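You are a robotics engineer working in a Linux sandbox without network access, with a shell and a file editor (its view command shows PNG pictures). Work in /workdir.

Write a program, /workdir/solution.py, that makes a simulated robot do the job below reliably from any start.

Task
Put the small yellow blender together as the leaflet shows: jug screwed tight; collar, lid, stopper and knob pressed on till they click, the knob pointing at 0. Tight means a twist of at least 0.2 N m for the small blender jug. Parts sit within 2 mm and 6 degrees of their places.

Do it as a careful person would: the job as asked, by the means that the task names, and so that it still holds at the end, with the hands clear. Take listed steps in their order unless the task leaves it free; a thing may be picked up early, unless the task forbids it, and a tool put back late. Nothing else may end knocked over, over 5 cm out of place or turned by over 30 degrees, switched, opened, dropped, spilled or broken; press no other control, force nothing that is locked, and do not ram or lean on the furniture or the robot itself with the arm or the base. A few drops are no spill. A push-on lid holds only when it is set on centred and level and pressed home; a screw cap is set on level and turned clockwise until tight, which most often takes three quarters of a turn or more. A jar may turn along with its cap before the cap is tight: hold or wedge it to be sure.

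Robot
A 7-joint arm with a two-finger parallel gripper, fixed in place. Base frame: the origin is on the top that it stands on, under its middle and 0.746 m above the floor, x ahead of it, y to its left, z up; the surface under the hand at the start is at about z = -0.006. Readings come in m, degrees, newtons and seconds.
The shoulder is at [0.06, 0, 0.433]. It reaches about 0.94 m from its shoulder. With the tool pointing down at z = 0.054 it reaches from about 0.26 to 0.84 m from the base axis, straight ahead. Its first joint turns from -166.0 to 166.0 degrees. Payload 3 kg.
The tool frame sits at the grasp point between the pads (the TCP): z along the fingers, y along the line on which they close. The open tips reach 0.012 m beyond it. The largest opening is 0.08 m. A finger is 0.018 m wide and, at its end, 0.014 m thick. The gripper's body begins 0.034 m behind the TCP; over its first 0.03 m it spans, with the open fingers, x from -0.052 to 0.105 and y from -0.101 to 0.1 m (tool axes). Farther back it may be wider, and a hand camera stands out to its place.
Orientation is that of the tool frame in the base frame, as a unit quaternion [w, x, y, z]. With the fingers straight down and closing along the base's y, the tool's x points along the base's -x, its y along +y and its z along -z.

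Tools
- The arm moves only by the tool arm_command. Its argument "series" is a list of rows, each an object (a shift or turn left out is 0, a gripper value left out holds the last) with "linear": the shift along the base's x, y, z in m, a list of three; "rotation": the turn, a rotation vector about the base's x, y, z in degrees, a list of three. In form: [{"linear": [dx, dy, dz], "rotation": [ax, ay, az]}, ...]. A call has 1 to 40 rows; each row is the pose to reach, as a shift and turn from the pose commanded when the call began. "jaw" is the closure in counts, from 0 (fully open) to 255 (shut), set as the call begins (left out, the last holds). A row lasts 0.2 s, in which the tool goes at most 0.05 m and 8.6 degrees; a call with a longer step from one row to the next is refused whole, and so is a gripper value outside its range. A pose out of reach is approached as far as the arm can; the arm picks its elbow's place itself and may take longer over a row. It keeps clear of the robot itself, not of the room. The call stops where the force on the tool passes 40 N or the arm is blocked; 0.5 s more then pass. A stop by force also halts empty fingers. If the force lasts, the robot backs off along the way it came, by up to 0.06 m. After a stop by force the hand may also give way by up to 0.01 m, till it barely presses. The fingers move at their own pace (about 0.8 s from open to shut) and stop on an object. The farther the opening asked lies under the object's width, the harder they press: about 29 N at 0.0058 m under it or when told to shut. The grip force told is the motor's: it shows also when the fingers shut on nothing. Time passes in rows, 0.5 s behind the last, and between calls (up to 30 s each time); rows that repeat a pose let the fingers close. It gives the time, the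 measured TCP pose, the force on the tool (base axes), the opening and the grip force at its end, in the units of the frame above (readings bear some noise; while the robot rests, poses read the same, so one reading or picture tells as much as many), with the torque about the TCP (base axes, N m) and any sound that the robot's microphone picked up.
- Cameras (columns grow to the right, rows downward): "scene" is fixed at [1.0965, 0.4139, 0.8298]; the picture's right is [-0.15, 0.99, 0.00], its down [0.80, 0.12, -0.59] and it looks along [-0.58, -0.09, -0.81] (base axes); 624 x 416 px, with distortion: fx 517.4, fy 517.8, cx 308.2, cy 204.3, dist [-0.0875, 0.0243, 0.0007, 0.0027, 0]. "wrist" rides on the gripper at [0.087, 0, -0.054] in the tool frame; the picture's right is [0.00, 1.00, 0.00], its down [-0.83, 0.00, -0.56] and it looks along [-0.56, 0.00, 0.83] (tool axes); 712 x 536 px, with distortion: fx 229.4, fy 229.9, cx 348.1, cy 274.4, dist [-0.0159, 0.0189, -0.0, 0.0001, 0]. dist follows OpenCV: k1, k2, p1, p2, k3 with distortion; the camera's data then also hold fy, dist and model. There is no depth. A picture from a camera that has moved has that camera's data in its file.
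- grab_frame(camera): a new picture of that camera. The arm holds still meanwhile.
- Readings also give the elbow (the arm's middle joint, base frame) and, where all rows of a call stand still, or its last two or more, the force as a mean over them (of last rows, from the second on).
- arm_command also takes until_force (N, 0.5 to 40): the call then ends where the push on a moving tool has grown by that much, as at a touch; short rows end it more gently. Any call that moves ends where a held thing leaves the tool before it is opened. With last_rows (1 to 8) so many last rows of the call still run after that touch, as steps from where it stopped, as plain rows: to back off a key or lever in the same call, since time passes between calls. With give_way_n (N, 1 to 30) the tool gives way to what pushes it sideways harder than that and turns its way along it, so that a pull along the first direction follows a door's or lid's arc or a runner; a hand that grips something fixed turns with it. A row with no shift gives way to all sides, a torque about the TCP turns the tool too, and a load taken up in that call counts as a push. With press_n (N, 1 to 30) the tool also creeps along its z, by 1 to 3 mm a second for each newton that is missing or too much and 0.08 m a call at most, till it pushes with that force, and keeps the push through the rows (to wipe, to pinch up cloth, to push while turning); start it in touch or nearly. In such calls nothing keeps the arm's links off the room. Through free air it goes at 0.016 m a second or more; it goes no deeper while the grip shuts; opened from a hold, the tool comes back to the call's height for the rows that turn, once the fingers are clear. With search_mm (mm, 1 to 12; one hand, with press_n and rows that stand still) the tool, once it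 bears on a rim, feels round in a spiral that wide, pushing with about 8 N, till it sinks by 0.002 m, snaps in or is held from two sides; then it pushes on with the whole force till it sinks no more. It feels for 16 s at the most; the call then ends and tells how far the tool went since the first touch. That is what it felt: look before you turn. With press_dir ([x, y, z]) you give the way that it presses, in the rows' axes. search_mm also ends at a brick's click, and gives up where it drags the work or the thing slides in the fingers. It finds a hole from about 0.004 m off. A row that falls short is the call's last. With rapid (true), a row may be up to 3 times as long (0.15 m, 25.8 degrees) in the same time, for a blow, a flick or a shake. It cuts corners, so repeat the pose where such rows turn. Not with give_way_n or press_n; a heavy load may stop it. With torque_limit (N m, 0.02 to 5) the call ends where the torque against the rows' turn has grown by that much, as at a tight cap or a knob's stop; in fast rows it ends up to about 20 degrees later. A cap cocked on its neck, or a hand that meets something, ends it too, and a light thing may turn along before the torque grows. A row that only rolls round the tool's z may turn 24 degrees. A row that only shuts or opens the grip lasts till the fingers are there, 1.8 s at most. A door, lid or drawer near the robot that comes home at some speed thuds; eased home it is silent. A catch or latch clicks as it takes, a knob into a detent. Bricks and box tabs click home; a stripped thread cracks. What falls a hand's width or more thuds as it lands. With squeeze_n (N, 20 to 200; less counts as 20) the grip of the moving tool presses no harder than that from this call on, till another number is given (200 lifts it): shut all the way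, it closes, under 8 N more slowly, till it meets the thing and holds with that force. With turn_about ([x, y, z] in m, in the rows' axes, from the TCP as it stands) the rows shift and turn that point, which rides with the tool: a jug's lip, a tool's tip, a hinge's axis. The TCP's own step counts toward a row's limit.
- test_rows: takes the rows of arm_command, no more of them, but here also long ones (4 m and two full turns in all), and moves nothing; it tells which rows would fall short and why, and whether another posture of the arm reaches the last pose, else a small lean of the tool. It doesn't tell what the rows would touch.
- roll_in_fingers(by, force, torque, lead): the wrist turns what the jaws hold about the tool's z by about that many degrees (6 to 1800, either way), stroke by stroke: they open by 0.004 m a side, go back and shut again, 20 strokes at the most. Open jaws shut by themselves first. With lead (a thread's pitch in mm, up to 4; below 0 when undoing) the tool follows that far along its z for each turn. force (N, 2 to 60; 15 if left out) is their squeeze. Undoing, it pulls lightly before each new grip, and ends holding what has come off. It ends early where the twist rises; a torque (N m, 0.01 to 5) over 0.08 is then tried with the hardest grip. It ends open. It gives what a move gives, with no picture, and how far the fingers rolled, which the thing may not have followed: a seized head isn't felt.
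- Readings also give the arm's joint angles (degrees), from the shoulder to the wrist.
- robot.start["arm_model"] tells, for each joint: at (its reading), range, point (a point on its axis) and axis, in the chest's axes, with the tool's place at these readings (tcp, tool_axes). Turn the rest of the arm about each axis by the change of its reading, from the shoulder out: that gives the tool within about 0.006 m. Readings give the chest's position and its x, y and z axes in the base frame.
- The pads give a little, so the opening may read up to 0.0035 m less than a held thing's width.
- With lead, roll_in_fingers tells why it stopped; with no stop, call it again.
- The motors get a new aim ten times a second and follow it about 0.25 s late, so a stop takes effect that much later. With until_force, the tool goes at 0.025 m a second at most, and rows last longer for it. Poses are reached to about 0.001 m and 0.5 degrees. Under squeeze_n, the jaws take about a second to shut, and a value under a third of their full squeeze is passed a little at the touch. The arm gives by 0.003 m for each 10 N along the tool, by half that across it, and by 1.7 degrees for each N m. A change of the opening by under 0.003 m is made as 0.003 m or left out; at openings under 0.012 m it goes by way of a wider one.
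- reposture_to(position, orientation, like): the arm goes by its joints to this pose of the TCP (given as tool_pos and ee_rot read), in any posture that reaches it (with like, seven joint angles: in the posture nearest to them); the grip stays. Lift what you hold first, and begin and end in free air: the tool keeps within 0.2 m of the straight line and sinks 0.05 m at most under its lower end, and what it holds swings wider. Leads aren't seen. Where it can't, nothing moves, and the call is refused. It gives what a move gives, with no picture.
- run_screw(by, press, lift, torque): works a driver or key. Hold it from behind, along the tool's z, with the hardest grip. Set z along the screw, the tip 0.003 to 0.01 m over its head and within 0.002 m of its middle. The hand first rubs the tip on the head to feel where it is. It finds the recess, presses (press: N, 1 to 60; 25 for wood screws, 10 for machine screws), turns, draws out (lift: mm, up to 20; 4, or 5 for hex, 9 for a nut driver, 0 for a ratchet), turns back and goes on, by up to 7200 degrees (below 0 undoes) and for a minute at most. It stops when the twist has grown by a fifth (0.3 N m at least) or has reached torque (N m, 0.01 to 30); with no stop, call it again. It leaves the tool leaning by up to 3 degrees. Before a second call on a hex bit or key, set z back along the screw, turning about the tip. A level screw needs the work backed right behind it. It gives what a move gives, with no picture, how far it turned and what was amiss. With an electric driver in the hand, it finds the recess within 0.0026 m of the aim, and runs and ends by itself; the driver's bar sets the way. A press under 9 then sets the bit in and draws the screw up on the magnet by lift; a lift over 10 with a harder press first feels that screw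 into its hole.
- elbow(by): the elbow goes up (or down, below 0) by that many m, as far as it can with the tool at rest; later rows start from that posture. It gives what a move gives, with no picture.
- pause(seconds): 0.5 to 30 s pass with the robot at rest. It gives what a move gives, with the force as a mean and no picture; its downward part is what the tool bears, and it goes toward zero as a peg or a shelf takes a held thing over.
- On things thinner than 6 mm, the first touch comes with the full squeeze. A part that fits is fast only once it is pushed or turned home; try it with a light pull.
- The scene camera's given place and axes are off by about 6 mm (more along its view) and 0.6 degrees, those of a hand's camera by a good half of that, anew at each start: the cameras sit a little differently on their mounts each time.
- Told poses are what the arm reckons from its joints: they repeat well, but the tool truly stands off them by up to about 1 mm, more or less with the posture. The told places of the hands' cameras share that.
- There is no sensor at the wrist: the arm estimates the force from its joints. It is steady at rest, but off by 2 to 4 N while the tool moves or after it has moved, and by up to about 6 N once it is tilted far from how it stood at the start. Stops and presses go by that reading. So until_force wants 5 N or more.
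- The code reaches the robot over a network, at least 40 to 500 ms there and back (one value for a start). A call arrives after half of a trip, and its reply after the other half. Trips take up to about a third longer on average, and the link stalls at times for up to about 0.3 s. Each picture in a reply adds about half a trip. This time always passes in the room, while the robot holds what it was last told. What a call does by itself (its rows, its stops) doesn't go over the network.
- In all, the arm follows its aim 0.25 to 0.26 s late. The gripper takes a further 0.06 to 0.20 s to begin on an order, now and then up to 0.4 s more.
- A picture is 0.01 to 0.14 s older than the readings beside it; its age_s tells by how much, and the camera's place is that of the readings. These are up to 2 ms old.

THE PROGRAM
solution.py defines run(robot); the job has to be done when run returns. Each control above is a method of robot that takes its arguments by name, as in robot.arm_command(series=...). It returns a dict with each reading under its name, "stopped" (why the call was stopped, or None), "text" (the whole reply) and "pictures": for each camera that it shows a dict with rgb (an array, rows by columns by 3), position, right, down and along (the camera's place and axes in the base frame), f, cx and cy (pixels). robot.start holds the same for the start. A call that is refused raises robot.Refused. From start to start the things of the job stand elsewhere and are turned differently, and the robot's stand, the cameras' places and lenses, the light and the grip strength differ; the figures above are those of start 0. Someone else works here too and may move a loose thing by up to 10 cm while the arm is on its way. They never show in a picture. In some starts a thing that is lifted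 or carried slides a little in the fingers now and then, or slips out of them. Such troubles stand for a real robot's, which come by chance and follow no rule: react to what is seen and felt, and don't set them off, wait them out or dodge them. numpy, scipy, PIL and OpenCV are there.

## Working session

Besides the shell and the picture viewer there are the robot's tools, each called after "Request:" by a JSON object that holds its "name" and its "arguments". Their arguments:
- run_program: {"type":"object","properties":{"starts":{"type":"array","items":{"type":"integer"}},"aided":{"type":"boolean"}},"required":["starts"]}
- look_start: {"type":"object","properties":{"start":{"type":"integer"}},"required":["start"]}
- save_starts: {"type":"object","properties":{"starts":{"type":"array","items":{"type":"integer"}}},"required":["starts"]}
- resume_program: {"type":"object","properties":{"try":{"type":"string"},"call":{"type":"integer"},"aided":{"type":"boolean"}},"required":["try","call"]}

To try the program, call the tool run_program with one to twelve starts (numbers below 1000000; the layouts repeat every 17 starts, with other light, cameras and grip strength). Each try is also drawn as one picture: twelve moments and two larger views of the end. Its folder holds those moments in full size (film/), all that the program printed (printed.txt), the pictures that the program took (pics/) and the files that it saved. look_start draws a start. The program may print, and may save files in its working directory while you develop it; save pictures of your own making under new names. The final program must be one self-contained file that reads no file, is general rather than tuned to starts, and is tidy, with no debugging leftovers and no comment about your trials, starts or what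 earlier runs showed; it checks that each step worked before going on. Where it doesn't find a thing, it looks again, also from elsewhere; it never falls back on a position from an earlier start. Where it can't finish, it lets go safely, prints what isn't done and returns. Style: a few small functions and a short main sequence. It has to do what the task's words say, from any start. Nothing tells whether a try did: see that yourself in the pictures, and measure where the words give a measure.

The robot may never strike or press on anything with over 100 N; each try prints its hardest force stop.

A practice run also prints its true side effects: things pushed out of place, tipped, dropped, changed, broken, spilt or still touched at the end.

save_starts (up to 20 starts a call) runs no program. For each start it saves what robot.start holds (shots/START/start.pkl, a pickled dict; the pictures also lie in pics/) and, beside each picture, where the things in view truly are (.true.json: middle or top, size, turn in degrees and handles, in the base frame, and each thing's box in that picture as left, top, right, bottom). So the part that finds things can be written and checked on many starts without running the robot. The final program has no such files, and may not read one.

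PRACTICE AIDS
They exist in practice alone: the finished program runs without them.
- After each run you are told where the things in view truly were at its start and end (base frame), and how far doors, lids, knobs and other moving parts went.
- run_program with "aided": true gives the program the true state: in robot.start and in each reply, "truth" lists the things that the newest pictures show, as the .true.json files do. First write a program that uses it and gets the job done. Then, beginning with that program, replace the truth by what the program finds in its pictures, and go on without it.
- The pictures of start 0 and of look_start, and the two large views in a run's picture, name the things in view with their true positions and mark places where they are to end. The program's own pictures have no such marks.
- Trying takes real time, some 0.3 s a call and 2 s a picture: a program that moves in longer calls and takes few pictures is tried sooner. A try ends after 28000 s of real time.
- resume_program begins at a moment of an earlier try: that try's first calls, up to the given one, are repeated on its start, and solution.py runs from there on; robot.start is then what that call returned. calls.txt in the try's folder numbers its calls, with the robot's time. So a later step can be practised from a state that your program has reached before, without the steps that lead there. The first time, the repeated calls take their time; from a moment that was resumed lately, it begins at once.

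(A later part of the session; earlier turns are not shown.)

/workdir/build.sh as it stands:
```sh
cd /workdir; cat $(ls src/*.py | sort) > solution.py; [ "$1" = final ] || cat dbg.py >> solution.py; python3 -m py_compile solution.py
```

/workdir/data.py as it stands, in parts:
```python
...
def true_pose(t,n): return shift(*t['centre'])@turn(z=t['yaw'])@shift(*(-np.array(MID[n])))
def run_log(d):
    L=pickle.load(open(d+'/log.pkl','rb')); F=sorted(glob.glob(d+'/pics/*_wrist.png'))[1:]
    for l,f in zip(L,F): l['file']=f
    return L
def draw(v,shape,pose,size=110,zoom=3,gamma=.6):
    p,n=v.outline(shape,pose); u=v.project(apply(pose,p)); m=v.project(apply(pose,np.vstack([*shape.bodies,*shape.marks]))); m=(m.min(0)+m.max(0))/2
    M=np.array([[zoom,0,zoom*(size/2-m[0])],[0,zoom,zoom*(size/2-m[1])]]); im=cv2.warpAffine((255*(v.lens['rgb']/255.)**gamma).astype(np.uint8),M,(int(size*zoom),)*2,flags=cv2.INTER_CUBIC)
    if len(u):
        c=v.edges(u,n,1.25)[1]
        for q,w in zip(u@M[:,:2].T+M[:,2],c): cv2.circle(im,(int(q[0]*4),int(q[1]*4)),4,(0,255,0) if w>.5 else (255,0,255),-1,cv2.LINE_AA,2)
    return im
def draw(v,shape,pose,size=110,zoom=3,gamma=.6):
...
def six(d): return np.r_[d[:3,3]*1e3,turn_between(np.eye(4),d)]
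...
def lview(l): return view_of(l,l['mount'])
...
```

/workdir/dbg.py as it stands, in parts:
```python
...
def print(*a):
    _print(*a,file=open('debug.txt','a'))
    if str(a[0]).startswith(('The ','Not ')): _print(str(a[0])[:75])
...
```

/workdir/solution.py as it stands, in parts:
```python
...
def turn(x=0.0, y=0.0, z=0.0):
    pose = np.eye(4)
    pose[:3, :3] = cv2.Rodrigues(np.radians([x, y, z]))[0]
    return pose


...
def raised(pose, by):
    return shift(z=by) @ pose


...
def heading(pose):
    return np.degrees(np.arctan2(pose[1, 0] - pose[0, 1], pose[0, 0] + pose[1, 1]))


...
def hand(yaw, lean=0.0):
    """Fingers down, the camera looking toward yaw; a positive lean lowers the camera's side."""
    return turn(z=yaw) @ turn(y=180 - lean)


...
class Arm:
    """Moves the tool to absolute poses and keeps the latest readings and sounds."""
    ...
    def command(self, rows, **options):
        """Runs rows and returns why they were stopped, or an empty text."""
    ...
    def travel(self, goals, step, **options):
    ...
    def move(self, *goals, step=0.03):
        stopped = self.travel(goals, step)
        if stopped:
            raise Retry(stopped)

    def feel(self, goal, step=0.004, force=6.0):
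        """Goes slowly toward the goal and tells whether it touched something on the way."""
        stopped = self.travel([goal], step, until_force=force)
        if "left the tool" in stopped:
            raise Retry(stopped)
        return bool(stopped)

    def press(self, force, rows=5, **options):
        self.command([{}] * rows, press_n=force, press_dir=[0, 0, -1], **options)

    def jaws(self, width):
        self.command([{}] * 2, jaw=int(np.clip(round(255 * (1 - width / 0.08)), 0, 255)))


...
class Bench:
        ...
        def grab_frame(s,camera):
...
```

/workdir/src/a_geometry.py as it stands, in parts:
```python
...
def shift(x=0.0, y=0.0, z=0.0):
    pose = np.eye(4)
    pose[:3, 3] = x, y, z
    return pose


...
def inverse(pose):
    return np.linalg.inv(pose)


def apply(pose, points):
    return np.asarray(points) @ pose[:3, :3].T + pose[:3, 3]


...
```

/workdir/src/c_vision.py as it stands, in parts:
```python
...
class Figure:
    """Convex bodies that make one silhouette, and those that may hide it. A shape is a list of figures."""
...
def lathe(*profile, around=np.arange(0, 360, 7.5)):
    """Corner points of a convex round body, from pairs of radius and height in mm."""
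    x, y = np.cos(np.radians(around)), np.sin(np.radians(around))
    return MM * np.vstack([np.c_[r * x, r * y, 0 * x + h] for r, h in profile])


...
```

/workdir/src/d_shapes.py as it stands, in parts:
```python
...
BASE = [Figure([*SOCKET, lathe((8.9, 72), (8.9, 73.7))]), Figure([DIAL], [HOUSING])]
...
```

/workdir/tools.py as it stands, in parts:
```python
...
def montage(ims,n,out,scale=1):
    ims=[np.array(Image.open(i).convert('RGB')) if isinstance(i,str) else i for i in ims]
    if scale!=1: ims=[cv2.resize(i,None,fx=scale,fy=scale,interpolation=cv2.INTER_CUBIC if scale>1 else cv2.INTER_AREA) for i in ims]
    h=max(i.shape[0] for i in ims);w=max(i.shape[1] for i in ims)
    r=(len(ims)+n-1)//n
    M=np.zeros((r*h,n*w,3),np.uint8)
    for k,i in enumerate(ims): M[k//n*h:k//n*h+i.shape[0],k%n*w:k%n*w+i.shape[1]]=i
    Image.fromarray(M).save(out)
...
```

Request:
{"name": "run_program", "arguments": {"starts": [0,1,2,3,4,5,6,7], "aided": true}}

```text
start 0: the program ran to its end; ended at 623 s after 293 calls; force stops 0; side effects: none; picture: runs/020_start0/film.png
truly, at the start (base frame, m): yellow motor base middle [0.469, 0.314, 0.046], turned 44.0 degrees; steel rotor middle [0.346, 0.082, 0.023], turned 44.0 degrees; rubber gasket middle [0.298, 0.202, 0.013], turned 44.0 degrees; screw collar middle [0.418, 0.151, 0.019], turned 56.0 degrees; small blender jug middle [0.572, 0.452, 0.062], turned 64.0 degrees; small jug lid middle [0.691, 0.544, 0.017], turned 44.0 degrees; white stopper middle [0.715, 0.42, 0.016], turned 44.0 degrees; speed knob middle [0.643, 0.35, 0.013], turned 94.0 degrees; blue drying board middle [0.483, 0.299, 0.004], turned 44.0 degrees; small blender leaflet middle [0.351, 0.554, 0.127], turned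 47.0 degrees
truly, at the end (base frame, m): yellow motor base middle [0.469, 0.315, 0.046], turned 44.0 degrees; steel rotor middle [0.449, 0.337, 0.096], turned 45.0 degrees; rubber gasket middle [0.448, 0.336, 0.09], turned 42.0 degrees; screw collar middle [0.449, 0.336, 0.091], turned 42.0 degrees; small blender jug middle [0.435, 0.32, 0.149], turned 49.0 degrees; small jug lid middle [0.449, 0.336, 0.212], turned 45.0 degrees; white stopper middle [0.449, 0.336, 0.228], turned 30.0 degrees; speed knob middle [0.511, 0.272, 0.054], turned 48.0 degrees; blue drying board middle [0.484, 0.299, 0.004], turned 44.0 degrees; small blender leaflet middle [0.351, 0.554, 0.127], turned 47.0 degrees
The rotor: stopped in row 16: the held thing left the tool; the commanded p
The knob: it did not click
The knob: it did not click
The knob: it did not click
The knob: it did not click
The knob: it did not click
The knob: it did not click
Not done: knob (the knob would not go on)

start 1: the program ran to its end; ended at 537 s after 287 calls; force stops 0; side effects: none; picture: runs/020_start1/film.png
truly, at the start (base frame, m): yellow motor base middle [0.457, 0.33, 0.049], turned 46.0 degrees; steel rotor middle [0.34, 0.095, 0.026], turned 46.0 degrees; rubber gasket middle [0.289, 0.215, 0.016], turned 46.0 degrees; screw collar middle [0.41, 0.167, 0.022], turned 58.0 degrees; small blender jug middle [0.557, 0.471, 0.065], turned 66.0 degrees; small jug lid middle [0.674, 0.566, 0.02], turned 46.0 degrees; white stopper middle [0.7, 0.442, 0.019], turned 46.0 degrees; speed knob middle [0.63, 0.371, 0.016], turned 96.0 degrees; small blender leaflet middle [0.227, 0.507, 0.13], turned 47.0 degrees; blue drying board middle [0.472, 0.316, 0.007],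 turned 46.0 degrees
truly, at the end (base frame, m): yellow motor base middle [0.459, 0.333, 0.049], turned 43.0 degrees; steel rotor middle [0.44, 0.355, 0.099], turned 40.0 degrees; rubber gasket middle [0.44, 0.353, 0.093], turned 36.0 degrees; screw collar middle [0.44, 0.354, 0.094], turned 42.0 degrees; small blender jug middle [0.425, 0.34, 0.152], turned 44.0 degrees; small jug lid middle [0.44, 0.354, 0.215], turned 47.0 degrees; white stopper middle [0.44, 0.354, 0.231], turned 13.0 degrees; speed knob middle [0.5, 0.29, 0.057], turned 54.0 degrees; blue drying board middle [0.472, 0.316, 0.007], turned 46.0 degrees; small blender leaflet middle [0.227, 0.507, 0.13], turned 47.0 degrees
The collar: stopped in row 4: the held thing left the tool; the commanded p
The knob: it did not click
The knob: it did not click
The knob: it did not click
The knob: it did not click
The knob: it did not click
The knob: it did not click
Not done: knob (the knob would not go on)

start 2: the program ran to its end; ended at 549 s after 231 calls; force stops 0; side effects: none; picture: runs/020_start2/film.png
truly, at the start (base frame, m): yellow motor base middle [0.545, 0.206, 0.042], turned 31.0 degrees; steel rotor middle [0.373, 0.008, 0.02], turned 31.0 degrees; rubber gasket middle [0.354, 0.136, 0.009], turned 31.0 degrees; screw collar middle [0.458, 0.059, 0.016], turned 43.0 degrees; small blender jug middle [0.678, 0.317, 0.058], turned 51.0 degrees; small jug lid middle [0.815, 0.378, 0.014], turned 31.0 degrees; white stopper middle [0.809, 0.252, 0.012], turned 31.0 degrees; speed knob middle [0.723, 0.201, 0.009], turned 81.0 degrees; small blender leaflet middle [0.455, 0.517, 0.123], turned 44.0 degrees; blue drying board middle [0.556, 0.188, 0.0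], turned 31.0 degrees
truly, at the end (base frame, m): yellow motor base middle [0.547, 0.209, 0.042], turned 30.0 degrees; steel rotor middle [0.532, 0.234, 0.093], turned 30.0 degrees; rubber gasket middle [0.532, 0.234, 0.086], turned 33.0 degrees; screw collar middle [0.532, 0.234, 0.088], turned 30.0 degrees; small blender jug middle [0.515, 0.222, 0.146], turned 37.0 degrees; small jug lid middle [0.815, 0.378, 0.014], turned 31.0 degrees; white stopper middle [0.809, 0.252, 0.012], turned 31.0 degrees; speed knob middle [0.723, 0.201, 0.009], turned 81.0 degrees; blue drying board middle [0.556, 0.188, 0.0], turned 31.0 degrees; small blender leaflet middle [0.455, 0.517, 0.123], turned 44.0 degrees
The lid: row 1 steps farther than a row can; nothing moved
The lid: row 1 steps farther than a row can; nothing moved
The lid: row 1 steps farther than a row can; nothing moved
The lid: the finger met something
The lid: row 1 steps farther than a row can; nothing moved
The lid: row 1 steps farther than a row can; nothing moved
Not done: lid, stopper, knob (the lid would not go on)

start 3: the program ran to its end; ended at 572 s after 303 calls; force stops 0; side effects: none; picture: runs/020_start3/film.png
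truly, at the start (base frame, m): yellow motor base middle [0.478, 0.31, 0.044], turned 40.0 degrees; steel rotor middle [0.339, 0.087, 0.022], turned 40.0 degrees; rubber gasket middle [0.3, 0.211, 0.011], turned 40.0 degrees; screw collar middle [0.415, 0.151, 0.018], turned 52.0 degrees; small blender jug middle [0.591, 0.441, 0.06], turned 60.0 degrees; small jug lid middle [0.717, 0.523, 0.016], turned 40.0 degrees; white stopper middle [0.731, 0.398, 0.014], turned 40.0 degrees; speed knob middle [0.654, 0.333, 0.011], turned 90.0 degrees; blue drying board middle [0.491, 0.294, 0.002], turned 40.0 degrees; small blender leaflet middle [0.264, 0.499, 0.125], turned 35.0 degrees
truly, at the end (base frame, m): yellow motor base middle [0.479, 0.312, 0.044], turned 38.0 degrees; steel rotor middle [0.46, 0.335, 0.095], turned 36.0 degrees; rubber gasket middle [0.461, 0.334, 0.088], turned 34.0 degrees; screw collar middle [0.461, 0.335, 0.09], turned 36.0 degrees; small blender jug middle [0.445, 0.321, 0.148], turned 41.0 degrees; small jug lid middle [0.461, 0.335, 0.211], turned 47.0 degrees; white stopper middle [0.461, 0.335, 0.227], turned 6.0 degrees; speed knob middle [0.515, 0.264, 0.053], turned 47.0 degrees; blue drying board middle [0.492, 0.294, 0.002], turned 40.0 degrees; small blender leaflet middle [0.264, 0.499, 0.125], turned 35.0 degrees
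The collar: it has been moved
The lid: it did not click
The knob: it did not click
The knob: it did not click
The knob: it did not click
The knob: it did not click
The knob: it did not click
The knob: it did not click
Not done: knob (the knob would not go on)

start 4: the program ran to its end; ended at 468 s after 211 calls; force stops 0; side effects: none; picture: runs/020_start4/film.png
truly, at the start (base frame, m): yellow motor base middle [0.46, 0.324, 0.045], turned 42.0 degrees; steel rotor middle [0.33, 0.095, 0.023], turned 42.0 degrees; rubber gasket middle [0.286, 0.218, 0.013], turned 42.0 degrees; screw collar middle [0.404, 0.163, 0.019], turned 54.0 degrees; small blender jug middle [0.567, 0.459, 0.061], turned 62.0 degrees; small jug lid middle [0.69, 0.547, 0.017], turned 42.0 degrees; white stopper middle [0.709, 0.422, 0.015], turned 42.0 degrees; speed knob middle [0.635, 0.354, 0.012], turned 92.0 degrees; small blender leaflet middle [0.178, 0.491, 0.126], turned 25.0 degrees
truly, at the end (base frame, m): yellow motor base middle [0.46, 0.324, 0.045], turned 42.0 degrees; steel rotor middle [0.441, 0.346, 0.096], turned 41.0 degrees; screw collar middle [0.442, 0.346, 0.091], turned 41.0 degrees; small blender jug middle [0.427, 0.331, 0.149], turned 45.0 degrees; small jug lid middle [0.441, 0.346, 0.212], turned 43.0 degrees; white stopper middle [0.709, 0.422, 0.015], turned 42.0 degrees; speed knob middle [0.636, 0.355, 0.012], turned 92.0 degrees; blue drying board middle [0.474, 0.309, 0.003], turned 42.0 degrees; small blender leaflet middle [0.178, 0.491, 0.126], turned 25.0 degrees
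The lid: the fingers did not get it
The lid: the fingers did not get it
The lid: it did not click
The lid: it did not click
The lid: it did not click
The lid: it did not click
Not done: lid, stopper, knob (the lid would not go on)

start 5: the program ran to its end; ended at 641 s after 316 calls; force stops 0; side effects: none; picture: runs/020_start5/film.png
truly, at the start (base frame, m): yellow motor base middle [0.436, 0.35, 0.049], turned 46.0 degrees; steel rotor middle [0.32, 0.114, 0.026], turned 46.0 degrees; rubber gasket middle [0.269, 0.234, 0.016], turned 46.0 degrees; screw collar middle [0.39, 0.186, 0.022], turned 58.0 degrees; small blender jug middle [0.535, 0.492, 0.065], turned 66.0 degrees; small jug lid middle [0.651, 0.587, 0.02], turned 46.0 degrees; white stopper middle [0.678, 0.464, 0.019], turned 46.0 degrees; speed knob middle [0.609, 0.392, 0.016], turned 96.0 degrees
truly, at the end (base frame, m): yellow motor base middle [0.436, 0.351, 0.049], turned 46.0 degrees; steel rotor middle [0.416, 0.371, 0.099], turned 44.0 degrees; rubber gasket middle [0.417, 0.371, 0.093], turned 46.0 degrees; screw collar middle [0.416, 0.371, 0.094], turned 44.0 degrees; small blender jug middle [0.402, 0.356, 0.152], turned 47.0 degrees; small jug lid middle [0.416, 0.371, 0.215], turned 53.0 degrees; white stopper middle [0.416, 0.371, 0.231], turned 49.0 degrees; speed knob middle [0.479, 0.309, 0.057], turned 54.0 degrees; blue drying board middle [0.451, 0.336, 0.007], turned 46.0 degrees
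The collar: stopped in row 4: the held thing left the tool; the commanded p
The rotor: stopped in row 9: the held thing left the tool; the commanded po
The lid: the fingers did not get it
The knob: it did not click
The knob: it did not click
The knob: it did not click
The knob: it did not click
The knob: it did not click
The knob: it did not click
Not done: knob (the knob would not go on)

start 6: the program ran to its end; ended at 427 s after 225 calls; force stops 0; side effects: none; picture: runs/020_start6/film.png
truly, at the start (base frame, m): yellow motor base middle [0.53, 0.189, 0.045], turned 30.0 degrees; steel rotor middle [0.354, -0.007, 0.023], turned 30.0 degrees; rubber gasket middle [0.337, 0.122, 0.013], turned 30.0 degrees; screw collar middle [0.441, 0.043, 0.019], turned 42.0 degrees; small blender jug middle [0.664, 0.298, 0.061], turned 50.0 degrees; small jug lid middle [0.802, 0.357, 0.017], turned 30.0 degrees; white stopper middle [0.794, 0.232, 0.015], turned 30.0 degrees; speed knob middle [0.708, 0.181, 0.012], turned 80.0 degrees; blue drying board middle [0.54, 0.171, 0.003], turned 30.0 degrees; small blender leaflet middle [0.395, 0.418, 0.126], turned 26.0 degrees
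truly, at the end (base frame, m): yellow motor base middle [0.531, 0.19, 0.045], turned 30.0 degrees; steel rotor middle [0.518, 0.215, 0.096], turned 29.0 degrees; rubber gasket middle [0.518, 0.214, 0.09], turned 30.0 degrees; screw collar middle [0.517, 0.215, 0.091], turned 29.0 degrees; small blender jug middle [0.5, 0.204, 0.149], turned 33.0 degrees; small jug lid middle [0.517, 0.215, 0.212], turned 31.0 degrees; white stopper middle [0.795, 0.232, 0.015], turned 30.0 degrees; speed knob middle [0.708, 0.181, 0.012], turned 80.0 degrees; blue drying board middle [0.541, 0.171, 0.003], turned 30.0 degrees; small blender leaflet middle [0.395, 0.418, 0.126], turned 26.0 degrees
The rotor: stopped in row 9: the held thing left the tool; the commanded po
The lid: it did not click
The lid: it did not click
The lid: it did not click
The lid: it did not click
The lid: it did not click
The lid: it did not click
Not done: lid, stopper, knob (the lid would not go on)

start 7: the program ran to its end; ended at 424 s after 216 calls; force stops 0; side effects: none; picture: runs/020_start7/film.png
truly, at the start (base frame, m): yellow motor base middle [0.44, -0.34, 0.045], turned -31.0 degrees; steel rotor middle [0.184, -0.283, 0.022], turned -31.0 degrees; rubber gasket middle [0.288, -0.205, 0.012], turned -31.0 degrees; screw collar middle [0.27, -0.334, 0.018], turned -19.0 degrees; small blender jug middle [0.601, -0.404, 0.061], turned -11.0 degrees; small jug lid middle [0.72, -0.496, 0.016], turned -31.0 degrees; white stopper middle [0.607, -0.55, 0.015], turned -31.0 degrees; speed knob middle [0.521, -0.499, 0.012], turned 19.0 degrees; small blender leaflet middle [0.557, -0.075, 0.126], turned -43.0 degrees; blue drying board middle [0.43, -0.358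, 0.003], turned -31.0 degrees
truly, at the end (base frame, m): yellow motor base middle [0.441, -0.34, 0.045], turned -31.0 degrees; steel rotor middle [0.456, -0.314, 0.095], turned -34.0 degrees; rubber gasket middle [0.456, -0.315, 0.089], turned -29.0 degrees; screw collar middle [0.455, -0.315, 0.09], turned -33.0 degrees; small blender jug middle [0.437, -0.306, 0.149], turned -26.0 degrees; small jug lid middle [0.711, -0.421, 0.016], turned -33.0 degrees; white stopper middle [0.607, -0.55, 0.015], turned -31.0 degrees; speed knob middle [0.521, -0.499, 0.012], turned 19.0 degrees; blue drying board middle [0.43, -0.358, 0.003], turned -31.0 degrees
The lid: it has been moved
The lid: stopped in row 28: the held thing left the tool; the commanded pos
The lid: the fingers did not get it
The lid: the fingers did not get it
The lid: the fingers did not get it
The lid: the fingers did not get it
Not done: lid, stopper, knob (the lid would not go on)
```

```bash
cd /workdir && for s in 0 1; do grep -A12 KNOB runs/020_start$s/debug.txt | cut -c1-130; done; for s in 3 4 6; do echo == $s; grep -A11 "LID" runs/020_start$s/debug.txt | cut -c1-130; grep -h heard runs/020_start$s/debug.txt | tr -s ' \n' ' '; done; echo; grep -h -A1 -E "KNOB" runs/020*/debug.txt | grep hand
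```

```text
[470 #44] KNOB yaw 140 lean 21 open 0.0273 F 30 dz -0.2
  in hand [-1.73  0.01  0.03] [-0.02 -6.48  0.47] 0.0271 0.59 0.95 TRUE [ 0.1 -0.6 -1. ] 5
  touch h 68.0 short 12.3 [0.33 0.02]
  in hand [-2.34  0.15  0.4 ] [-0.22 -9.74  1.05] 0.0271 0.55 0.91 TRUE [ 0.  -0.5 -0.5] 9
  touch h 68.0 short 11.9 [ 0.13 -0.06]
  in hand [-2.54 -0.04  0.57] [  0.02 -10.14   1.1 ] 0.0271 0.52 0.91 TRUE [ 0.7  0.  -0.8] 9
  touch h 68.0 short 11.8 [0.43 0.29]
  press 8 {'search_mm': 3} h 59.8 [-0.4, 1.3, -0.3] it sank and bears again, or is held from t
  touch h 70.9 short 7.6 [ 1.36 -0.13]
  press 14  h 69.3 [0.9, -2.7, 13.9] 
  press 22  h 69.2 [-1.8, -1.9, 24.0] 
  press 30  h 69.1 [-4.0, -2.8, 29.4] 
  press 30  h 69.1 [-3.9, -2.9, 29.5] 
[405 #41] KNOB yaw 139 lean 22 open 0.0269 F 37 dz -0.1
  in hand [-0.07 -0.66 -0.51] [-0.    0.    0.24] 0.0269 0.93 0.71 TRUE [-0.9 -0.9 -0. ] 0
  touch h 67.2 short 11.7 [0.75 0.64]
  in hand [-0.06 -0.38 -0.46] [ 0.   -0.    0.08] 0.0269 0.94 0.72 TRUE [-1.1 -0.7 -0.5] 0
  touch h 67.3 short 11.8 [0.53 0.25]
  in hand [-0.07 -0.28 -0.56] [0.   0.   0.39] 0.0269 0.82 0.72 TRUE [-1.6 -0.5  0.4] 0
  touch h 67.1 short 11.7 [0.68 0.27]
  press 8 {'search_mm': 3} h 59.4 [0.1, 0.5, 3.0] it sank and bears again, or is held from t
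  touch h 70.4 short 7.2 [ 1.26 -0.52]
  press 14  h 68.8 [0.4, -4.5, 14.8] 
  press 22  h 68.7 [-3.1, -6.0, 23.1] 
  press 30  h 68.7 [-5.3, -6.7, 28.7] 
  press 30  h 68.6 [-5.3, -6.8, 28.8] 
== 3
[337 #36] LID yaw -6 lean 0 open 0.0353 F 4 dz 0.1
  in hand [ 0.02 -0.13  0.06] [-0.  -0.   1.5] 0.0352 0.78 0.68 TRUE [-0.1  6.3 -1.2] 0
  touch h 224.4 short 5.6 [ 0.41 -0.1 ]
  touch h 236.0 short 6.7 [0.45 0.85]
  press 14  h 235.8 [-3.1, -4.8, 12.1] 
  press 22  h 235.5 [-6.2, -4.9, 22.1] 
  press 30  h 235.4 [-6.9, -5.6, 28.9] 
  press 30  h 235.1 [-7.1, -5.5, 28.9] 
   proud 1.8 1 2
The lid: it did not click
  touch h 235.2 short 5.9 [0.15 0.75]
  press 14  h 234.8 [-4.1, -1.9, 15.7] 
 heard snap t 108.8 rows 5 ['press_n'] heard pop t 205.6 rows 23 ['until_force'] heard snap t 206.8 rows 2 ['jaw'] heard snap t 379.1 rows 5 ['press_n'] heard snap t 422.0 rows 5 ['press_n'] == 4
[379 #34] LID yaw 3 lean 0 open 0.0342 F 4 dz 0.2
  in hand [-0.22  0.21 -0.5 ] [ 0.   -0.    0.11] 0.0342 0.77 0.77 TRUE [ 0.2  0.1 -0.8] 0
  touch h 224.2 short 5.1 [-0.31 -0.41]
  touch h 236.1 short 6.8 [-0.02  0.2 ]
    heard pop, snap t 405.1 rows 5 ['press_n']
  press 14  h 234.6 [-4.5, -3.8, 13.8] 
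  press 22  h 234.6 [-5.6, -5.8, 22.0] 
  press 30  h 234.6 [-7.6, -5.4, 29.1] 
  press 30  h 234.6 [-7.5, -5.6, 29.2] 
   proud 1.3 1 2
The lid: it did not click
  touch h 234.5 short 5.2 [-0.22  0.7 ]
 heard snap t 92.1 rows 5 ['press_n'] heard pop t 202.6 rows 23 ['until_force'] heard snap t 204.1 rows 2 ['jaw'] heard pop t 228.2 rows 26 ['press_n', 'torque_limit'] heard snap t 239.4 rows 2 ['jaw'] heard pop t 267.6 rows 26 ['press_n', 'torque_limit'] heard snap t 285.1 rows 2 ['jaw'] heard pop, snap t 405.1 rows 5 ['press_n'] == 6
[321 #33] LID yaw 1 lean 0 open 0.0349 F 4 dz 0.5
  in hand [-0.14 -0.42  0.09] [0.   0.   0.81] 0.0342 0.59 0.80 TRUE [-0.6 -0.6  1.5] 0
  touch h 224.4 short 5.3 [0.07 0.1 ]
  touch h 234.3 short 5.0 [0.11 0.72]
    heard snap, pop t 345.0 rows 5 ['press_n']
  press 14  h 233.2 [-3.3, -1.1, 14.4] 
  press 22  h 233.2 [-4.2, -3.6, 22.4] 
  press 30  h 233.2 [-6.4, -4.2, 30.4] 
  press 30  h 233.2 [-6.3, -4.3, 30.4] 
   proud -0.1 1 2
The lid: it did not click
  touch h 233.2 short 3.9 [0.31 0.82]
 heard snap t 77.5 rows 5 ['press_n'] heard pop t 211.4 rows 26 ['press_n', 'torque_limit'] heard snap t 221.6 rows 2 ['jaw'] heard pop t 247.3 rows 26 ['press_n', 'torque_limit'] heard snap t 263.4 rows 2 ['jaw'] heard pop t 279.2 rows 5 ['press_n'] heard snap t 285.2 rows 4 [] heard snap, pop t 345.0 rows 5 ['press_n'] 
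  in hand [-1.73  0.01  0.03] [-0.02 -6.48  0.47] 0.0271 0.59 0.95 TRUE [ 0.1 -0.6 -1. ] 5
  in hand [-0.07 -0.66 -0.51] [-0.    0.    0.24] 0.0269 0.93 0.71 TRUE [-0.9 -0.9 -0. ] 0
  in hand [-0.07  0.37 -0.57] [-0.    0.   -0.05] 0.0272 0.82 0.72 TRUE [-0.1 -0.8 -1.1] 0
  in hand [-0.06 -0.17 -0.46] [-0.    0.   -0.03] 0.027 0.77 0.73 TRUE [ 1.3 -0.1  0.2] 0
```

```bash
cd /workdir && cat > t15.py <<'E'
from data import *
ims=[]
for r in ['runs/020_start1','runs/020_start5']:
  L=run_log(r); K=[l for l in L if l['part']=='knob']
  for l in [K[0],[k for k in K if k['tag']=='grip_as_seen'][0],K[-1]]:
    v=lview(l); T=l['base']; pin=Figure([apply(shift(0,-.089,0),lathe((3,41),(3,50)))])
    ims.append(draw(v,[BASE[1],pin],T,None,440,.6)); print(l['tag'],six(inverse(T)@true_pose(l['truth']['base'],'base'))[[0,1,2,5]],six(inverse(T)@true_pose(l['truth']['knob'],'knob'))[[0,1,2,5]])
montage(ims,3,'v/a.png'); print(l['truth']['knob'],l['truth']['lid'],l['truth']['base'])
E
python3 t15.py; grep -E " 34[0-9]\.| 33[0-9]\." runs/020_start6/calls.txt
```

```text
survey [-0.22  0.41  0.75  0.63] [ 150.81 -122.91    0.75   50.63]
grip_as_seen [ 0.61  1.59  0.75 -0.03] [  1.26 -88.24  77.75   0.97]
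look_at_seat [ 0.16  1.24  0.75 -0.15] [  0.59 -87.17  41.75  10.85]
survey [ 0.52 -1.22 -0.27  0.06] [ 151.03 -125.34   -0.27   50.06]
grip_as_seen [-0.2   0.15 -0.27  0.56] [  0.32 -90.37  76.73  -0.44]
look_at_seat [-0.34  0.19 -0.27  0.39] [ -0.08 -88.92  40.73   7.39]
{'name': 'speed knob', 'centre': [0.479, 0.309, 0.057], 'size': [0.028, 0.028, 0.017], 'yaw': 53.0, 'tilt': 0, 'foot_top_z': [0.049, 0.066]} {'name': 'small jug lid', 'centre': [0.416, 0.371, 0.215], 'size': [0.089, 0.091, 0.026], 'yaw': 53.0, 'tilt': 0, 'foot_top_z': [0.202, 0.228]} {'name': 'yellow motor base', 'centre': [0.436, 0.351, 0.049], 'size': [0.12, 0.178, 0.083], 'yaw': 46.0, 'tilt': 0, 'foot_top_z': [0.007, 0.09]}
166 331.8 s arm_command
167 334.6 s arm_command
168 336.0 s arm_command
169 337.8 s arm_command
170 339.2 s arm_command
171 340.6 s arm_command
172 343.5 s arm_command
173 345.0 s arm_command
174 346.6 s arm_command
175 348.2 s arm_command
176 349.7 s arm_command
```

View /workdir/v/a.png

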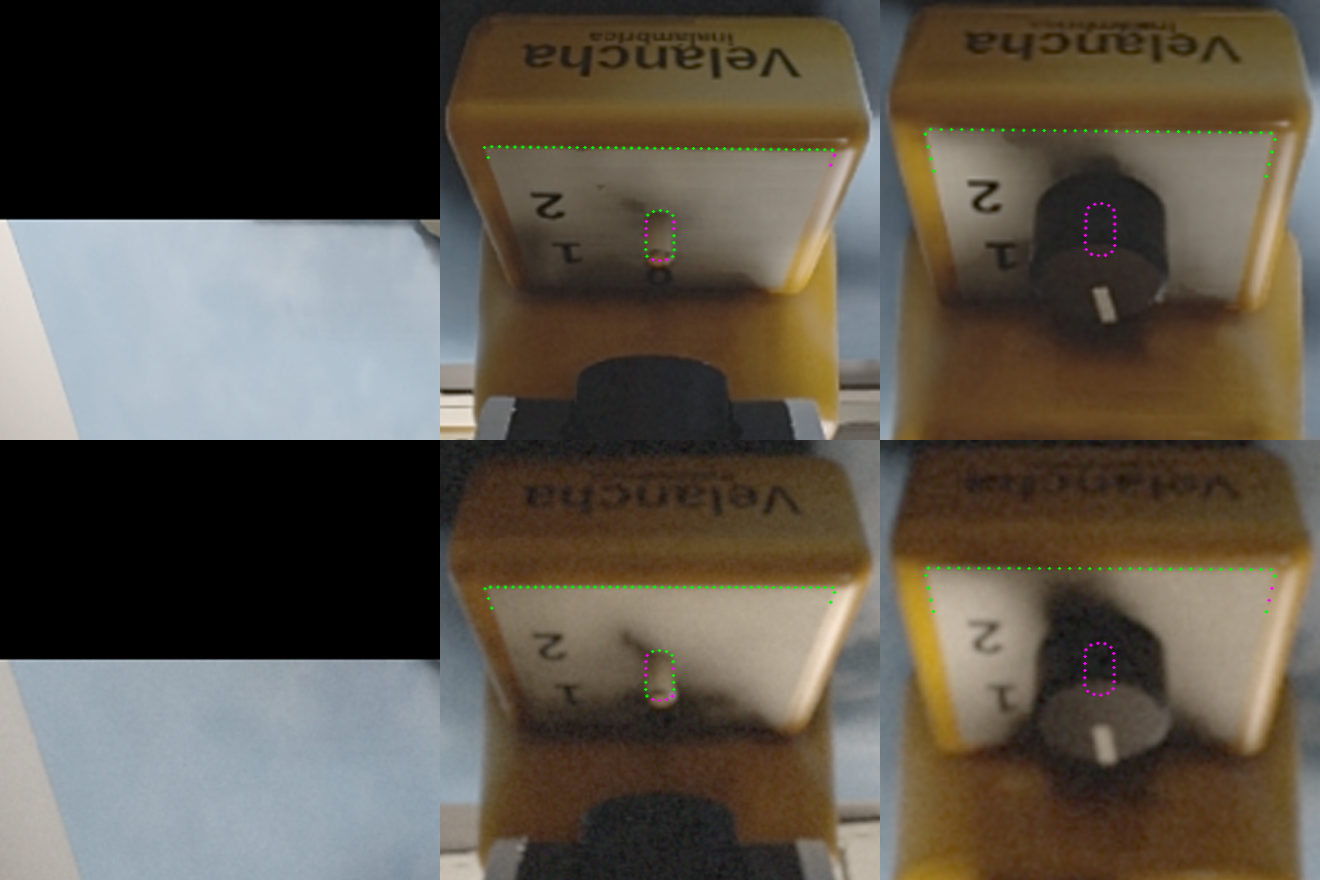

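```bash
cd /workdir && for s in 0 1 3 5; do sed -n '/KNOB/,$p' runs/020_start$s/debug.txt | grep -E "touch|search|proud|heard" | sed -E 's/ short.*//; s/\[.*//' | tr -s ' \n' ' '; echo; done; python3 - <<'E'
from data import *
for s in(0,1,3,5):
    print([tuple(six(inverse(true_pose(l['truth']['base'],'base'))@true_pose(l['truth']['knob'],'knob'))[[0,1,2,5]].round(1).tolist())+(l['truth']['knob']['tilt'],) for l in run_log('runs/020_start%d'%s) if l['part']=='knob' and l['tag']=='look_at_seat'][1:])
E
grep -E " 4[0-4][0-9]\." runs/020_start1/calls.txt | tr '\n' ';'; python3 -c "
from PIL import Image
Image.open('runs/020_start1/film.png').crop((0,600,1280,1000)).save('v/b.png')"
```

```text
 touch h 68.0 touch h 68.0 touch h 68.0 press 8 {'search_mm': 3} h 59.8 touch h 70.9 proud 1.8 3 4 touch h 71.1 proud 1.7 3 4 touch h 71.1 proud 2.0 3 4 touch h 70.8 proud 1.8 3 4 touch h 71.2 proud 2.2 3 4 touch h 70.7 proud 1.7 3 4 
 touch h 67.2 touch h 67.3 touch h 67.1 press 8 {'search_mm': 3} h 59.4 touch h 70.4 proud 1.4 3 4 touch h 70.7 proud 1.9 3 4 touch h 70.9 proud 1.7 3 4 touch h 70.4 proud 1.8 3 4 touch h 70.9 proud 1.6 3 4 touch h 70.6 proud 1.8 3 4 
 touch h 67.6 touch h 69.9 touch h 60.4 touch h 71.3 proud 2.4 3 4 touch h 72.0 proud 2.8 3 4 touch h 71.4 proud 2.5 3 4 touch h 71.4 proud 2.3 3 4 touch h 71.3 proud 2.2 3 4 touch h 71.6 proud 2.5 3 4 
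 touch h 59.3 touch h 70.0 proud 1.1 3 4 touch h 69.6 proud 0.7 3 4 touch h 69.7 proud 0.5 3 4 touch h 69.6 proud 0.4 3 4 touch h 69.5 proud 0.4 3 4 touch h 69.8 proud 0.7 3 4 
[(-0.4, -88.4, 41.0, 0.0, 0), (-0.4, -88.4, 41.0, 1.0, 0), (-0.4, -88.4, 41.0, 4.0, 0), (-0.4, -88.4, 41.0, 3.0, 0), (0.3, -89.1, 41.0, 2.0, 0)]
[(-0.8, -88.5, 41.0, 4.0, 0), (-0.0, -89.1, 41.0, 4.0, 0), (-0.0, -89.1, 41.0, 6.0, 0), (0.7, -88.4, 41.0, 8.0, 0), (0.7, -88.4, 41.0, 11.0, 0)]
[(0.2, -88.8, 42.0, 1.0, 0), (0.2, -88.8, 42.0, 3.0, 0), (0.2, -88.8, 42.0, 4.0, 0), (0.2, -88.8, 42.0, 6.0, 0), (-0.6, -88.2, 42.0, 7.0, 0)]
[(-0.3, -89.1, 41.0, 2.0, 0), (-0.3, -89.1, 41.0, 1.0, 0), (-0.3, -89.1, 41.0, 3.0, 0), (-0.3, -89.1, 41.0, 4.0, 0), (-0.3, -89.1, 41.0, 7.0, 0)]
201 400.3 s arm_command;202 400.4 s grab_frame;203 401.4 s arm_command;204 404.0 s arm_command;205 405.4 s arm_command;206 406.7 s arm_command;207 411.7 s arm_command;208 411.8 s grab_frame;209 413.8 s arm_command;210 415.9 s arm_command;211 419.5 s arm_command;212 419.6 s grab_frame;213 421.5 s arm_command;214 423.7 s arm_command;215 427.3 s arm_command;216 427.4 s grab_frame;217 429.4 s arm_command;218 431.5 s arm_command;219 434.3 s arm_command;220 435.5 s arm_command;221 437.3 s arm_command;222 438.7 s arm_command;223 440.8 s arm_command;224 443.8 s arm_command;225 445.3 s arm_command;226 446.9 s arm_command;227 448.5 s arm_command;
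```

View /workdir/v/b.png

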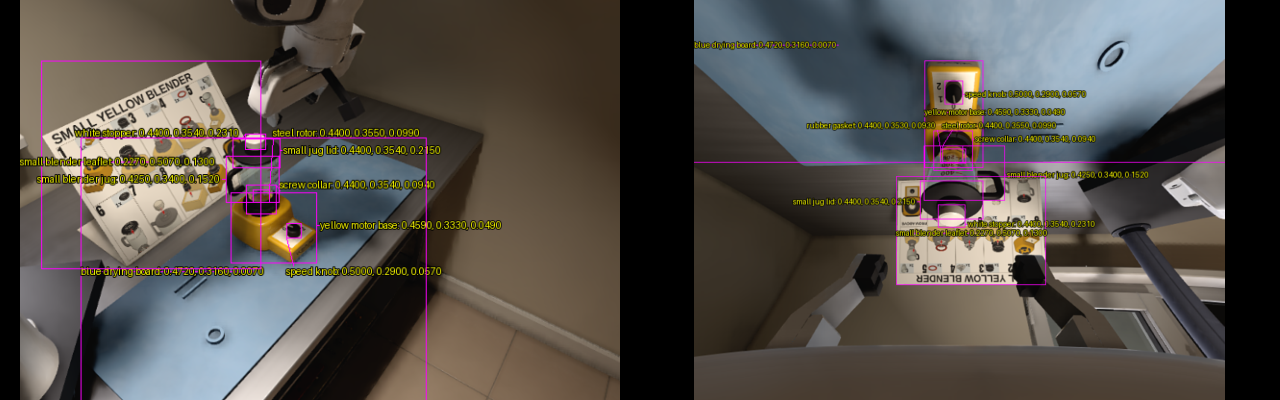

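```bash
cd /workdir && cat > exp_head.py <<'E'

np.set_printoptions(precision=1,suppress=True,linewidth=200)
MID=dict(base=(0,-.029,.0415),collar=(0,0,.015),rotor=(0,0,.018),gasket=(0,0,.0018),jug=(-.0195,0,.0575),lid=(0,0,.013),stopper=(0,0,.0115),knob=(0,0,.0085))
T={}
def tr(n): t=T[n]; return shift(*t['centre'])@turn(z=t['yaw'])@shift(*(-np.array(MID[n])))
def see(robot,cam='wrist'):
    for t in robot.grab_frame(camera=cam)['truth']: T[t['name'].split()[-1]]=t
def say(A,tag,*names):
    r=A.reading; b=tr('base'); print(tag,(inverse(b)@A.pose)[:3,3]*1e3,r['ft_force'],r.get('heard') or '',(r['stopped'] or '')[17:50],*[(n,T[n]['foot_top_z'],T[n]['yaw'],T[n]['tilt']) for n in names])
E
cat > exp.py <<'E'
def run(robot):
    A=Arm(robot); see(robot); say(A,'start','knob','base')
    for f in (5,10,20,30):
        A.press(f); see(robot); say(A,f,'knob','base')
    A.move(raised(A.aim,.001)); k=tr('knob')
    for a in (-8,-8,24,8,-16):
        A.command([{"rotation":[0,0,a*min(i/6,1)]} for i in range(1,9)],turn_about=[*(k-A.pose)[:2,3],0],press_n=25,press_dir=[0,0,-1]); see(robot); say(A,a,'knob','base')
    for i in range(4): A.move(raised(A.aim,.002)); say(A,'up')
    see(robot); say(A,'end','knob','base')
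E
bash build.sh final; cat exp_head.py exp.py >> solution.py
```

```text
(no output)
```

Request:
{"name": "resume_program", "arguments": {"try": "020_start1", "call": 219, "aided": true}}

```text
start 1: the program ran to its end; ended at 458 s after 25 calls; force stops 0; side effects: mini base is still touched; mini knob is still touched; picture: runs/021_start1/film.png
truly, at the start (base frame, m): yellow motor base middle [0.457, 0.33, 0.049], turned 46.0 degrees; steel rotor middle [0.34, 0.095, 0.026], turned 46.0 degrees; rubber gasket middle [0.289, 0.215, 0.016], turned 46.0 degrees; screw collar middle [0.41, 0.167, 0.022], turned 58.0 degrees; small blender jug middle [0.557, 0.471, 0.065], turned 66.0 degrees; small jug lid middle [0.674, 0.566, 0.02], turned 46.0 degrees; white stopper middle [0.7, 0.442, 0.019], turned 46.0 degrees; speed knob middle [0.63, 0.371, 0.016], turned 96.0 degrees; small blender leaflet middle [0.227, 0.507, 0.13], turned 47.0 degrees; blue drying board middle [0.472, 0.316, 0.007], turned 46.0 degrees
truly, at the end (base frame, m): yellow motor base middle [0.459, 0.333, 0.049], turned 43.0 degrees; steel rotor middle [0.44, 0.354, 0.099], turned 40.0 degrees; screw collar middle [0.44, 0.354, 0.094], turned 42.0 degrees; small blender jug middle [0.425, 0.34, 0.152], turned 44.0 degrees; small jug lid middle [0.44, 0.354, 0.215], turned 47.0 degrees; white stopper middle [0.44, 0.354, 0.231], turned 13.0 degrees; speed knob middle [0.5, 0.289, 0.056], turned 44.0 degrees; blue drying board middle [0.472, 0.316, 0.007], turned 46.0 degrees; small blender leaflet middle [0.227, 0.507, 0.13], turned 47.0 degrees
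start [ -0.4 -93.8  58.8] [0.1, 0.5, 3.0]   it sank and bears again, or is h ('knob', [0.049, 0.066], 45.0, 1) ('base', [0.007, 0.09], 43.0, 0)
5 [ -0.1 -93.7  58.8] [-0.4, 0.6, 4.6]   ('knob', [0.049, 0.066], 45.0, 1) ('base', [0.007, 0.09], 43.0, 0)
10 [  0.1 -93.7  58.7] [-2.4, -0.1, 9.6]   ('knob', [0.048, 0.066], 45.0, 1) ('base', [0.007, 0.09], 43.0, 0)
20 [ -0.1 -93.3  58.5] [-6.4, -2.1, 20.4]   ('knob', [0.048, 0.066], 45.0, 1) ('base', [0.007, 0.09], 43.0, 0)
30 [ -0.3 -93.5  57.3] [-10.0, -4.0, 30.8] snap  ('knob', [0.047, 0.065], 45.0, 0) ('base', [0.007, 0.09], 43.0, 0)
-8 [ -1.  -95.   56.7] [-5.9, -5.5, 25.9]   ('knob', [0.047, 0.065], 44.0, 0) ('base', [0.007, 0.09], 43.0, 0)
-8 [ -1.7 -95.2  54.7] [-6.3, -5.8, 26.3]   ('knob', [0.048, 0.065], 44.0, 0) ('base', [0.007, 0.09], 43.0, 0)
24 [  0.5 -94.8  54.1] [-6.7, -7.0, 24.6]   ('knob', [0.047, 0.065], 45.0, 0) ('base', [0.007, 0.09], 43.0, 0)
8 [  1.3 -95.   54.2] [-9.0, -7.8, 26.2]   ('knob', [0.047, 0.065], 45.0, 0) ('base', [0.007, 0.09], 43.0, 0)
-16 [  0.2 -98.5  54.2] [-2.2, -11.1, 23.4]   ('knob', [0.047, 0.065], 44.0, 0) ('base', [0.007, 0.09], 43.0, 0)
up [  0.2 -98.5  54.2] [-1.2, -10.3, 20.9]  
up [  0.1 -98.4  54.2] [1.0, -9.2, 15.3]  
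up [ -0.1 -98.4  54.2] [3.2, -8.3, 9.9]  
up [ -0.1 -98.4  54.2] [5.2, -7.3, 4.8]  
end [ -0.1 -98.4  54.2] [5.2, -7.3, 4.8]   ('knob', [0.047, 0.065], 44.0, 0) ('base', [0.007, 0.09], 43.0, 0)
```

```bash
cd /workdir && cat > exp.py <<'E'
def run(robot):
    A=Arm(robot); print(robot.start['text'][-200:]); see(robot); see(robot,'scene'); say(A,'start','lid','jug')
    A.move(raised(A.aim,.025),step=.01); say(A,'up'); A.jaws(.06); see(robot)
    t=tr('lid')@shift(z=.0275)@turn(z=heading(A.aim@hand(0))-heading(tr('lid')))@hand(0)
    A.feel(t); A.jaws(0); say(A,A.opening)
    for i in range(12):
        A.travel([raised(A.aim,.001)],.001); see(robot,'scene'); say(A,'pull',*[n for n in('lid','jug','base') if i%3==2])
    A.travel([raised(A.aim,-.011)],.001); say(A,'down'); A.jaws(.06); say(A,'open')
E
bash build.sh final; cat exp_head.py exp.py >> solution.py; grep -A8 -m1 "^  inspect.*" runs/020_start2/debug.txt >/dev/null; tail -12 runs/020_start2/debug.txt | cut -c1-150; tail -8 runs/020_start7/debug.txt | cut -c1-150; grep -B3 -m1 "did not get" runs/020_start{4,5}/debug.txt | cut -c1-150
```

```text
  touch h 215.5 short 4.2 [-0.04 -0.2 ]
  press 14  h 215.4 [-2.3, -1.8, 13.6] 
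   proud 0.1 1 1
  inspect 0.86 [0.   0.   5.79] base [ 2.27  1.31 -2.33] TRUE [-2.1  1.5  0.   4. ] 0
The lid: row 1 steps farther than a row can; nothing moved
The lid: row 1 steps farther than a row can; nothing moved
The lid: row 1 steps farther than a row can; nothing moved
  touch h 61.8 short 36.2 [18.42  8.44]
The lid: the finger met something
The lid: row 1 steps farther than a row can; nothing moved
The lid: row 1 steps farther than a row can; nothing moved
Not done: lid, stopper, knob (the lid would not go on)
[343 #36] LID yaw 71 lean 8 open 0.0343 F 6 dz 0.4
  touch h 29.0 short 3.0 [0.5 0. ]
The lid: stopped in row 28: the held thing left the tool; the commanded pose is now the measured one
The lid: the fingers did not get it
The lid: the fingers did not get it
The lid: the fingers did not get it
The lid: the fingers did not get it
Not done: lid, stopper, knob (the lid would not go on)
runs/020_start4/debug.txt-  press 14  h 216.4 [-3.2, -1.1, 14.1] 
runs/020_start4/debug.txt-   proud 1.1 1 1
runs/020_start4/debug.txt-  inspect 0.84 [ 0.   -0.    3.23] base [ 0.18 -0.17 -0.74] TRUE [-1.1 -0.4  0.   2. ] 0
runs/020_start4/debug.txt:The lid: the fingers did not get it
--
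runs/020_start5/debug.txt-    heard snap t 367.1 rows 4 []
runs/020_start5/debug.txt-   proud -1.4 1 1
runs/020_start5/debug.txt-  inspect 0.85 [0.   0.   0.51] base [ 0.67 -0.34 -0.25] TRUE [-0.5  0.7 -1.   1. ] 0
runs/020_start5/debug.txt:The lid: the fingers did not get it
```

Request:
{"name": "resume_program", "arguments": {"try": "020_start6", "call": 173, "aided": true}}

```text
start 6: the program ran to its end; ended at 374 s after 33 calls; force stops 0; side effects: none; picture: runs/022_start6/film.png
truly, at the start (base frame, m): yellow motor base middle [0.53, 0.189, 0.045], turned 30.0 degrees; steel rotor middle [0.354, -0.007, 0.023], turned 30.0 degrees; rubber gasket middle [0.337, 0.122, 0.013], turned 30.0 degrees; screw collar middle [0.441, 0.043, 0.019], turned 42.0 degrees; small blender jug middle [0.664, 0.298, 0.061], turned 50.0 degrees; small jug lid middle [0.802, 0.357, 0.017], turned 30.0 degrees; white stopper middle [0.794, 0.232, 0.015], turned 30.0 degrees; speed knob middle [0.708, 0.181, 0.012], turned 80.0 degrees; blue drying board middle [0.54, 0.171, 0.003], turned 30.0 degrees; small blender leaflet middle [0.395, 0.418, 0.126], turned 26.0 degrees
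truly, at the end (base frame, m): yellow motor base middle [0.53, 0.19, 0.045], turned 30.0 degrees; steel rotor middle [0.516, 0.214, 0.097], turned 29.0 degrees; rubber gasket middle [0.516, 0.214, 0.091], turned 29.0 degrees; screw collar middle [0.516, 0.215, 0.092], turned 28.0 degrees; small blender jug middle [0.498, 0.204, 0.15], turned 33.0 degrees; small jug lid middle [0.516, 0.215, 0.213], turned 30.0 degrees; white stopper middle [0.794, 0.232, 0.015], turned 30.0 degrees; speed knob middle [0.708, 0.181, 0.012], turned 80.0 degrees; blue drying board middle [0.54, 0.171, 0.003], turned 30.0 degrees; small blender leaflet middle [0.395, 0.418, 0.126], turned 26.0 degrees
199]
joints allow a turn about the tool's z of: [160.0, -200.0]
chest position: [0.0001, -0.0002, 0.4331]
chest axes: [[1.0, 0.0, 0.0003], [0.0, 1.0, 0.0001], [-0.0003, -0.0001, 1.0]]
heard: snap, pop
start [  0.7   0.3 233.5] [-3.3, -1.1, 14.4] snap, pop  ('lid', [0.199, 0.225], 30.0, 0) ('jug', [0.091, 0.207], 32.0, 0)
up [ -0.4   0.5 252.5] [-0.8, -1.6, -1.2]  
0.0434 [  0.4  -0.3 220.8] [0.3, -1.8, -1.5]  
pull [  0.5   0.1 222.2] [0.2, -1.8, -3.3]  
pull [  0.4  -0.  222.4] [0.7, -1.9, -4.5]  
pull [  0.4  -0.  223.4] [0.9, -0.9, -5.1]   ('lid', [0.201, 0.227], 30.0, 0) ('jug', [0.094, 0.209], 33.0, 0) ('base', [0.004, 0.087], 30.0, 0)
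pull [  0.3  -0.3 224.5] [0.3, -0.7, -4.5]  
pull [  0.3  -0.2 225.4] [0.8, -0.9, -4.7]  
pull [  0.2  -0.1 226.5] [1.4, -0.4, -5.0]   ('lid', [0.205, 0.231], 30.0, 0) ('jug', [0.097, 0.212], 33.0, 0) ('base', [0.004, 0.087], 30.0, 0)
pull [  0.1  -0.1 227.5] [1.1, -1.0, -4.1]  
pull [  0.2   0.1 228.6] [0.5, -0.3, -4.2]  
pull [  0.   -0.1 229.7] [0.9, -1.0, -4.9]   ('lid', [0.208, 0.234], 30.0, 0) ('jug', [0.101, 0.216], 33.0, 0) ('base', [0.004, 0.087], 30.0, 0)
pull [ -0.   -0.  230.9] [0.9, -1.0, -5.1]  
pull [  0.4   0.1 231.3] [1.3, -0.8, -5.4]  
pull [  0.4   0.2 232.3] [0.4, 0.1, -4.7]   ('lid', [0.21, 0.237], 30.0, 0) ('jug', [0.103, 0.218], 33.0, 0) ('base', [0.004, 0.087], 30.0, 0)
down [  0.1  -0.2 222.1] [0.2, -1.4, -1.9]  
open [  0.1  -0.2 222. ] [0.1, -1.1, 0.1]
```

```bash
cd /workdir && cat > exp.py <<'E'
def run(robot):
    A=Arm(robot); see(robot); see(robot,'scene')
    A.move(raised(A.aim,.025),step=.01); say(A,'up'); A.jaws(.06); see(robot); say(A,'start','lid','jug')
    t=tr('lid')@shift(z=.0275)@turn(z=heading(A.aim@hand(0))-heading(tr('lid')))@hand(0)
    A.feel(t); A.jaws(0); say(A,A.opening)
    for d in (.001,.002,.003,.005,.008):
        A.travel([raised(t,d)],.001); say(A,'lift %g'%d); c=A.clicks
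        A.travel([t],.001); say(A,' down')
        for f in (14,25):
            A.press(f); say(A,' press')
            if A.clicks>c: break
        A.travel([t],.001); say(A,' ease')
        if A.clicks>c: break
    A.travel([raised(t,.002)],.001); say(A,'test'); A.travel([t],.001)
    A.jaws(.06); say(A,'open')
E
bash build.sh final; cat exp_head.py exp.py >> solution.py; grep -E " 40[0-9]\." runs/020_start4/calls.txt | tr '\n' ';'; grep -E " 2[78][0-9]\." runs/020_start6/calls.txt | tr '\n' ';'
```

```text
175 400.2 s arm_command;176 403.3 s arm_command;177 405.1 s arm_command;178 407.0 s arm_command;179 408.9 s arm_command;135 270.2 s arm_command;136 270.2 s grab_frame;137 272.3 s arm_command;138 274.3 s arm_command;139 277.6 s arm_command;140 279.2 s arm_command;141 280.7 s arm_command;142 282.3 s arm_command;143 283.9 s arm_command;144 285.2 s arm_command;145 288.8 s arm_command;146 288.9 s grab_frame;
```

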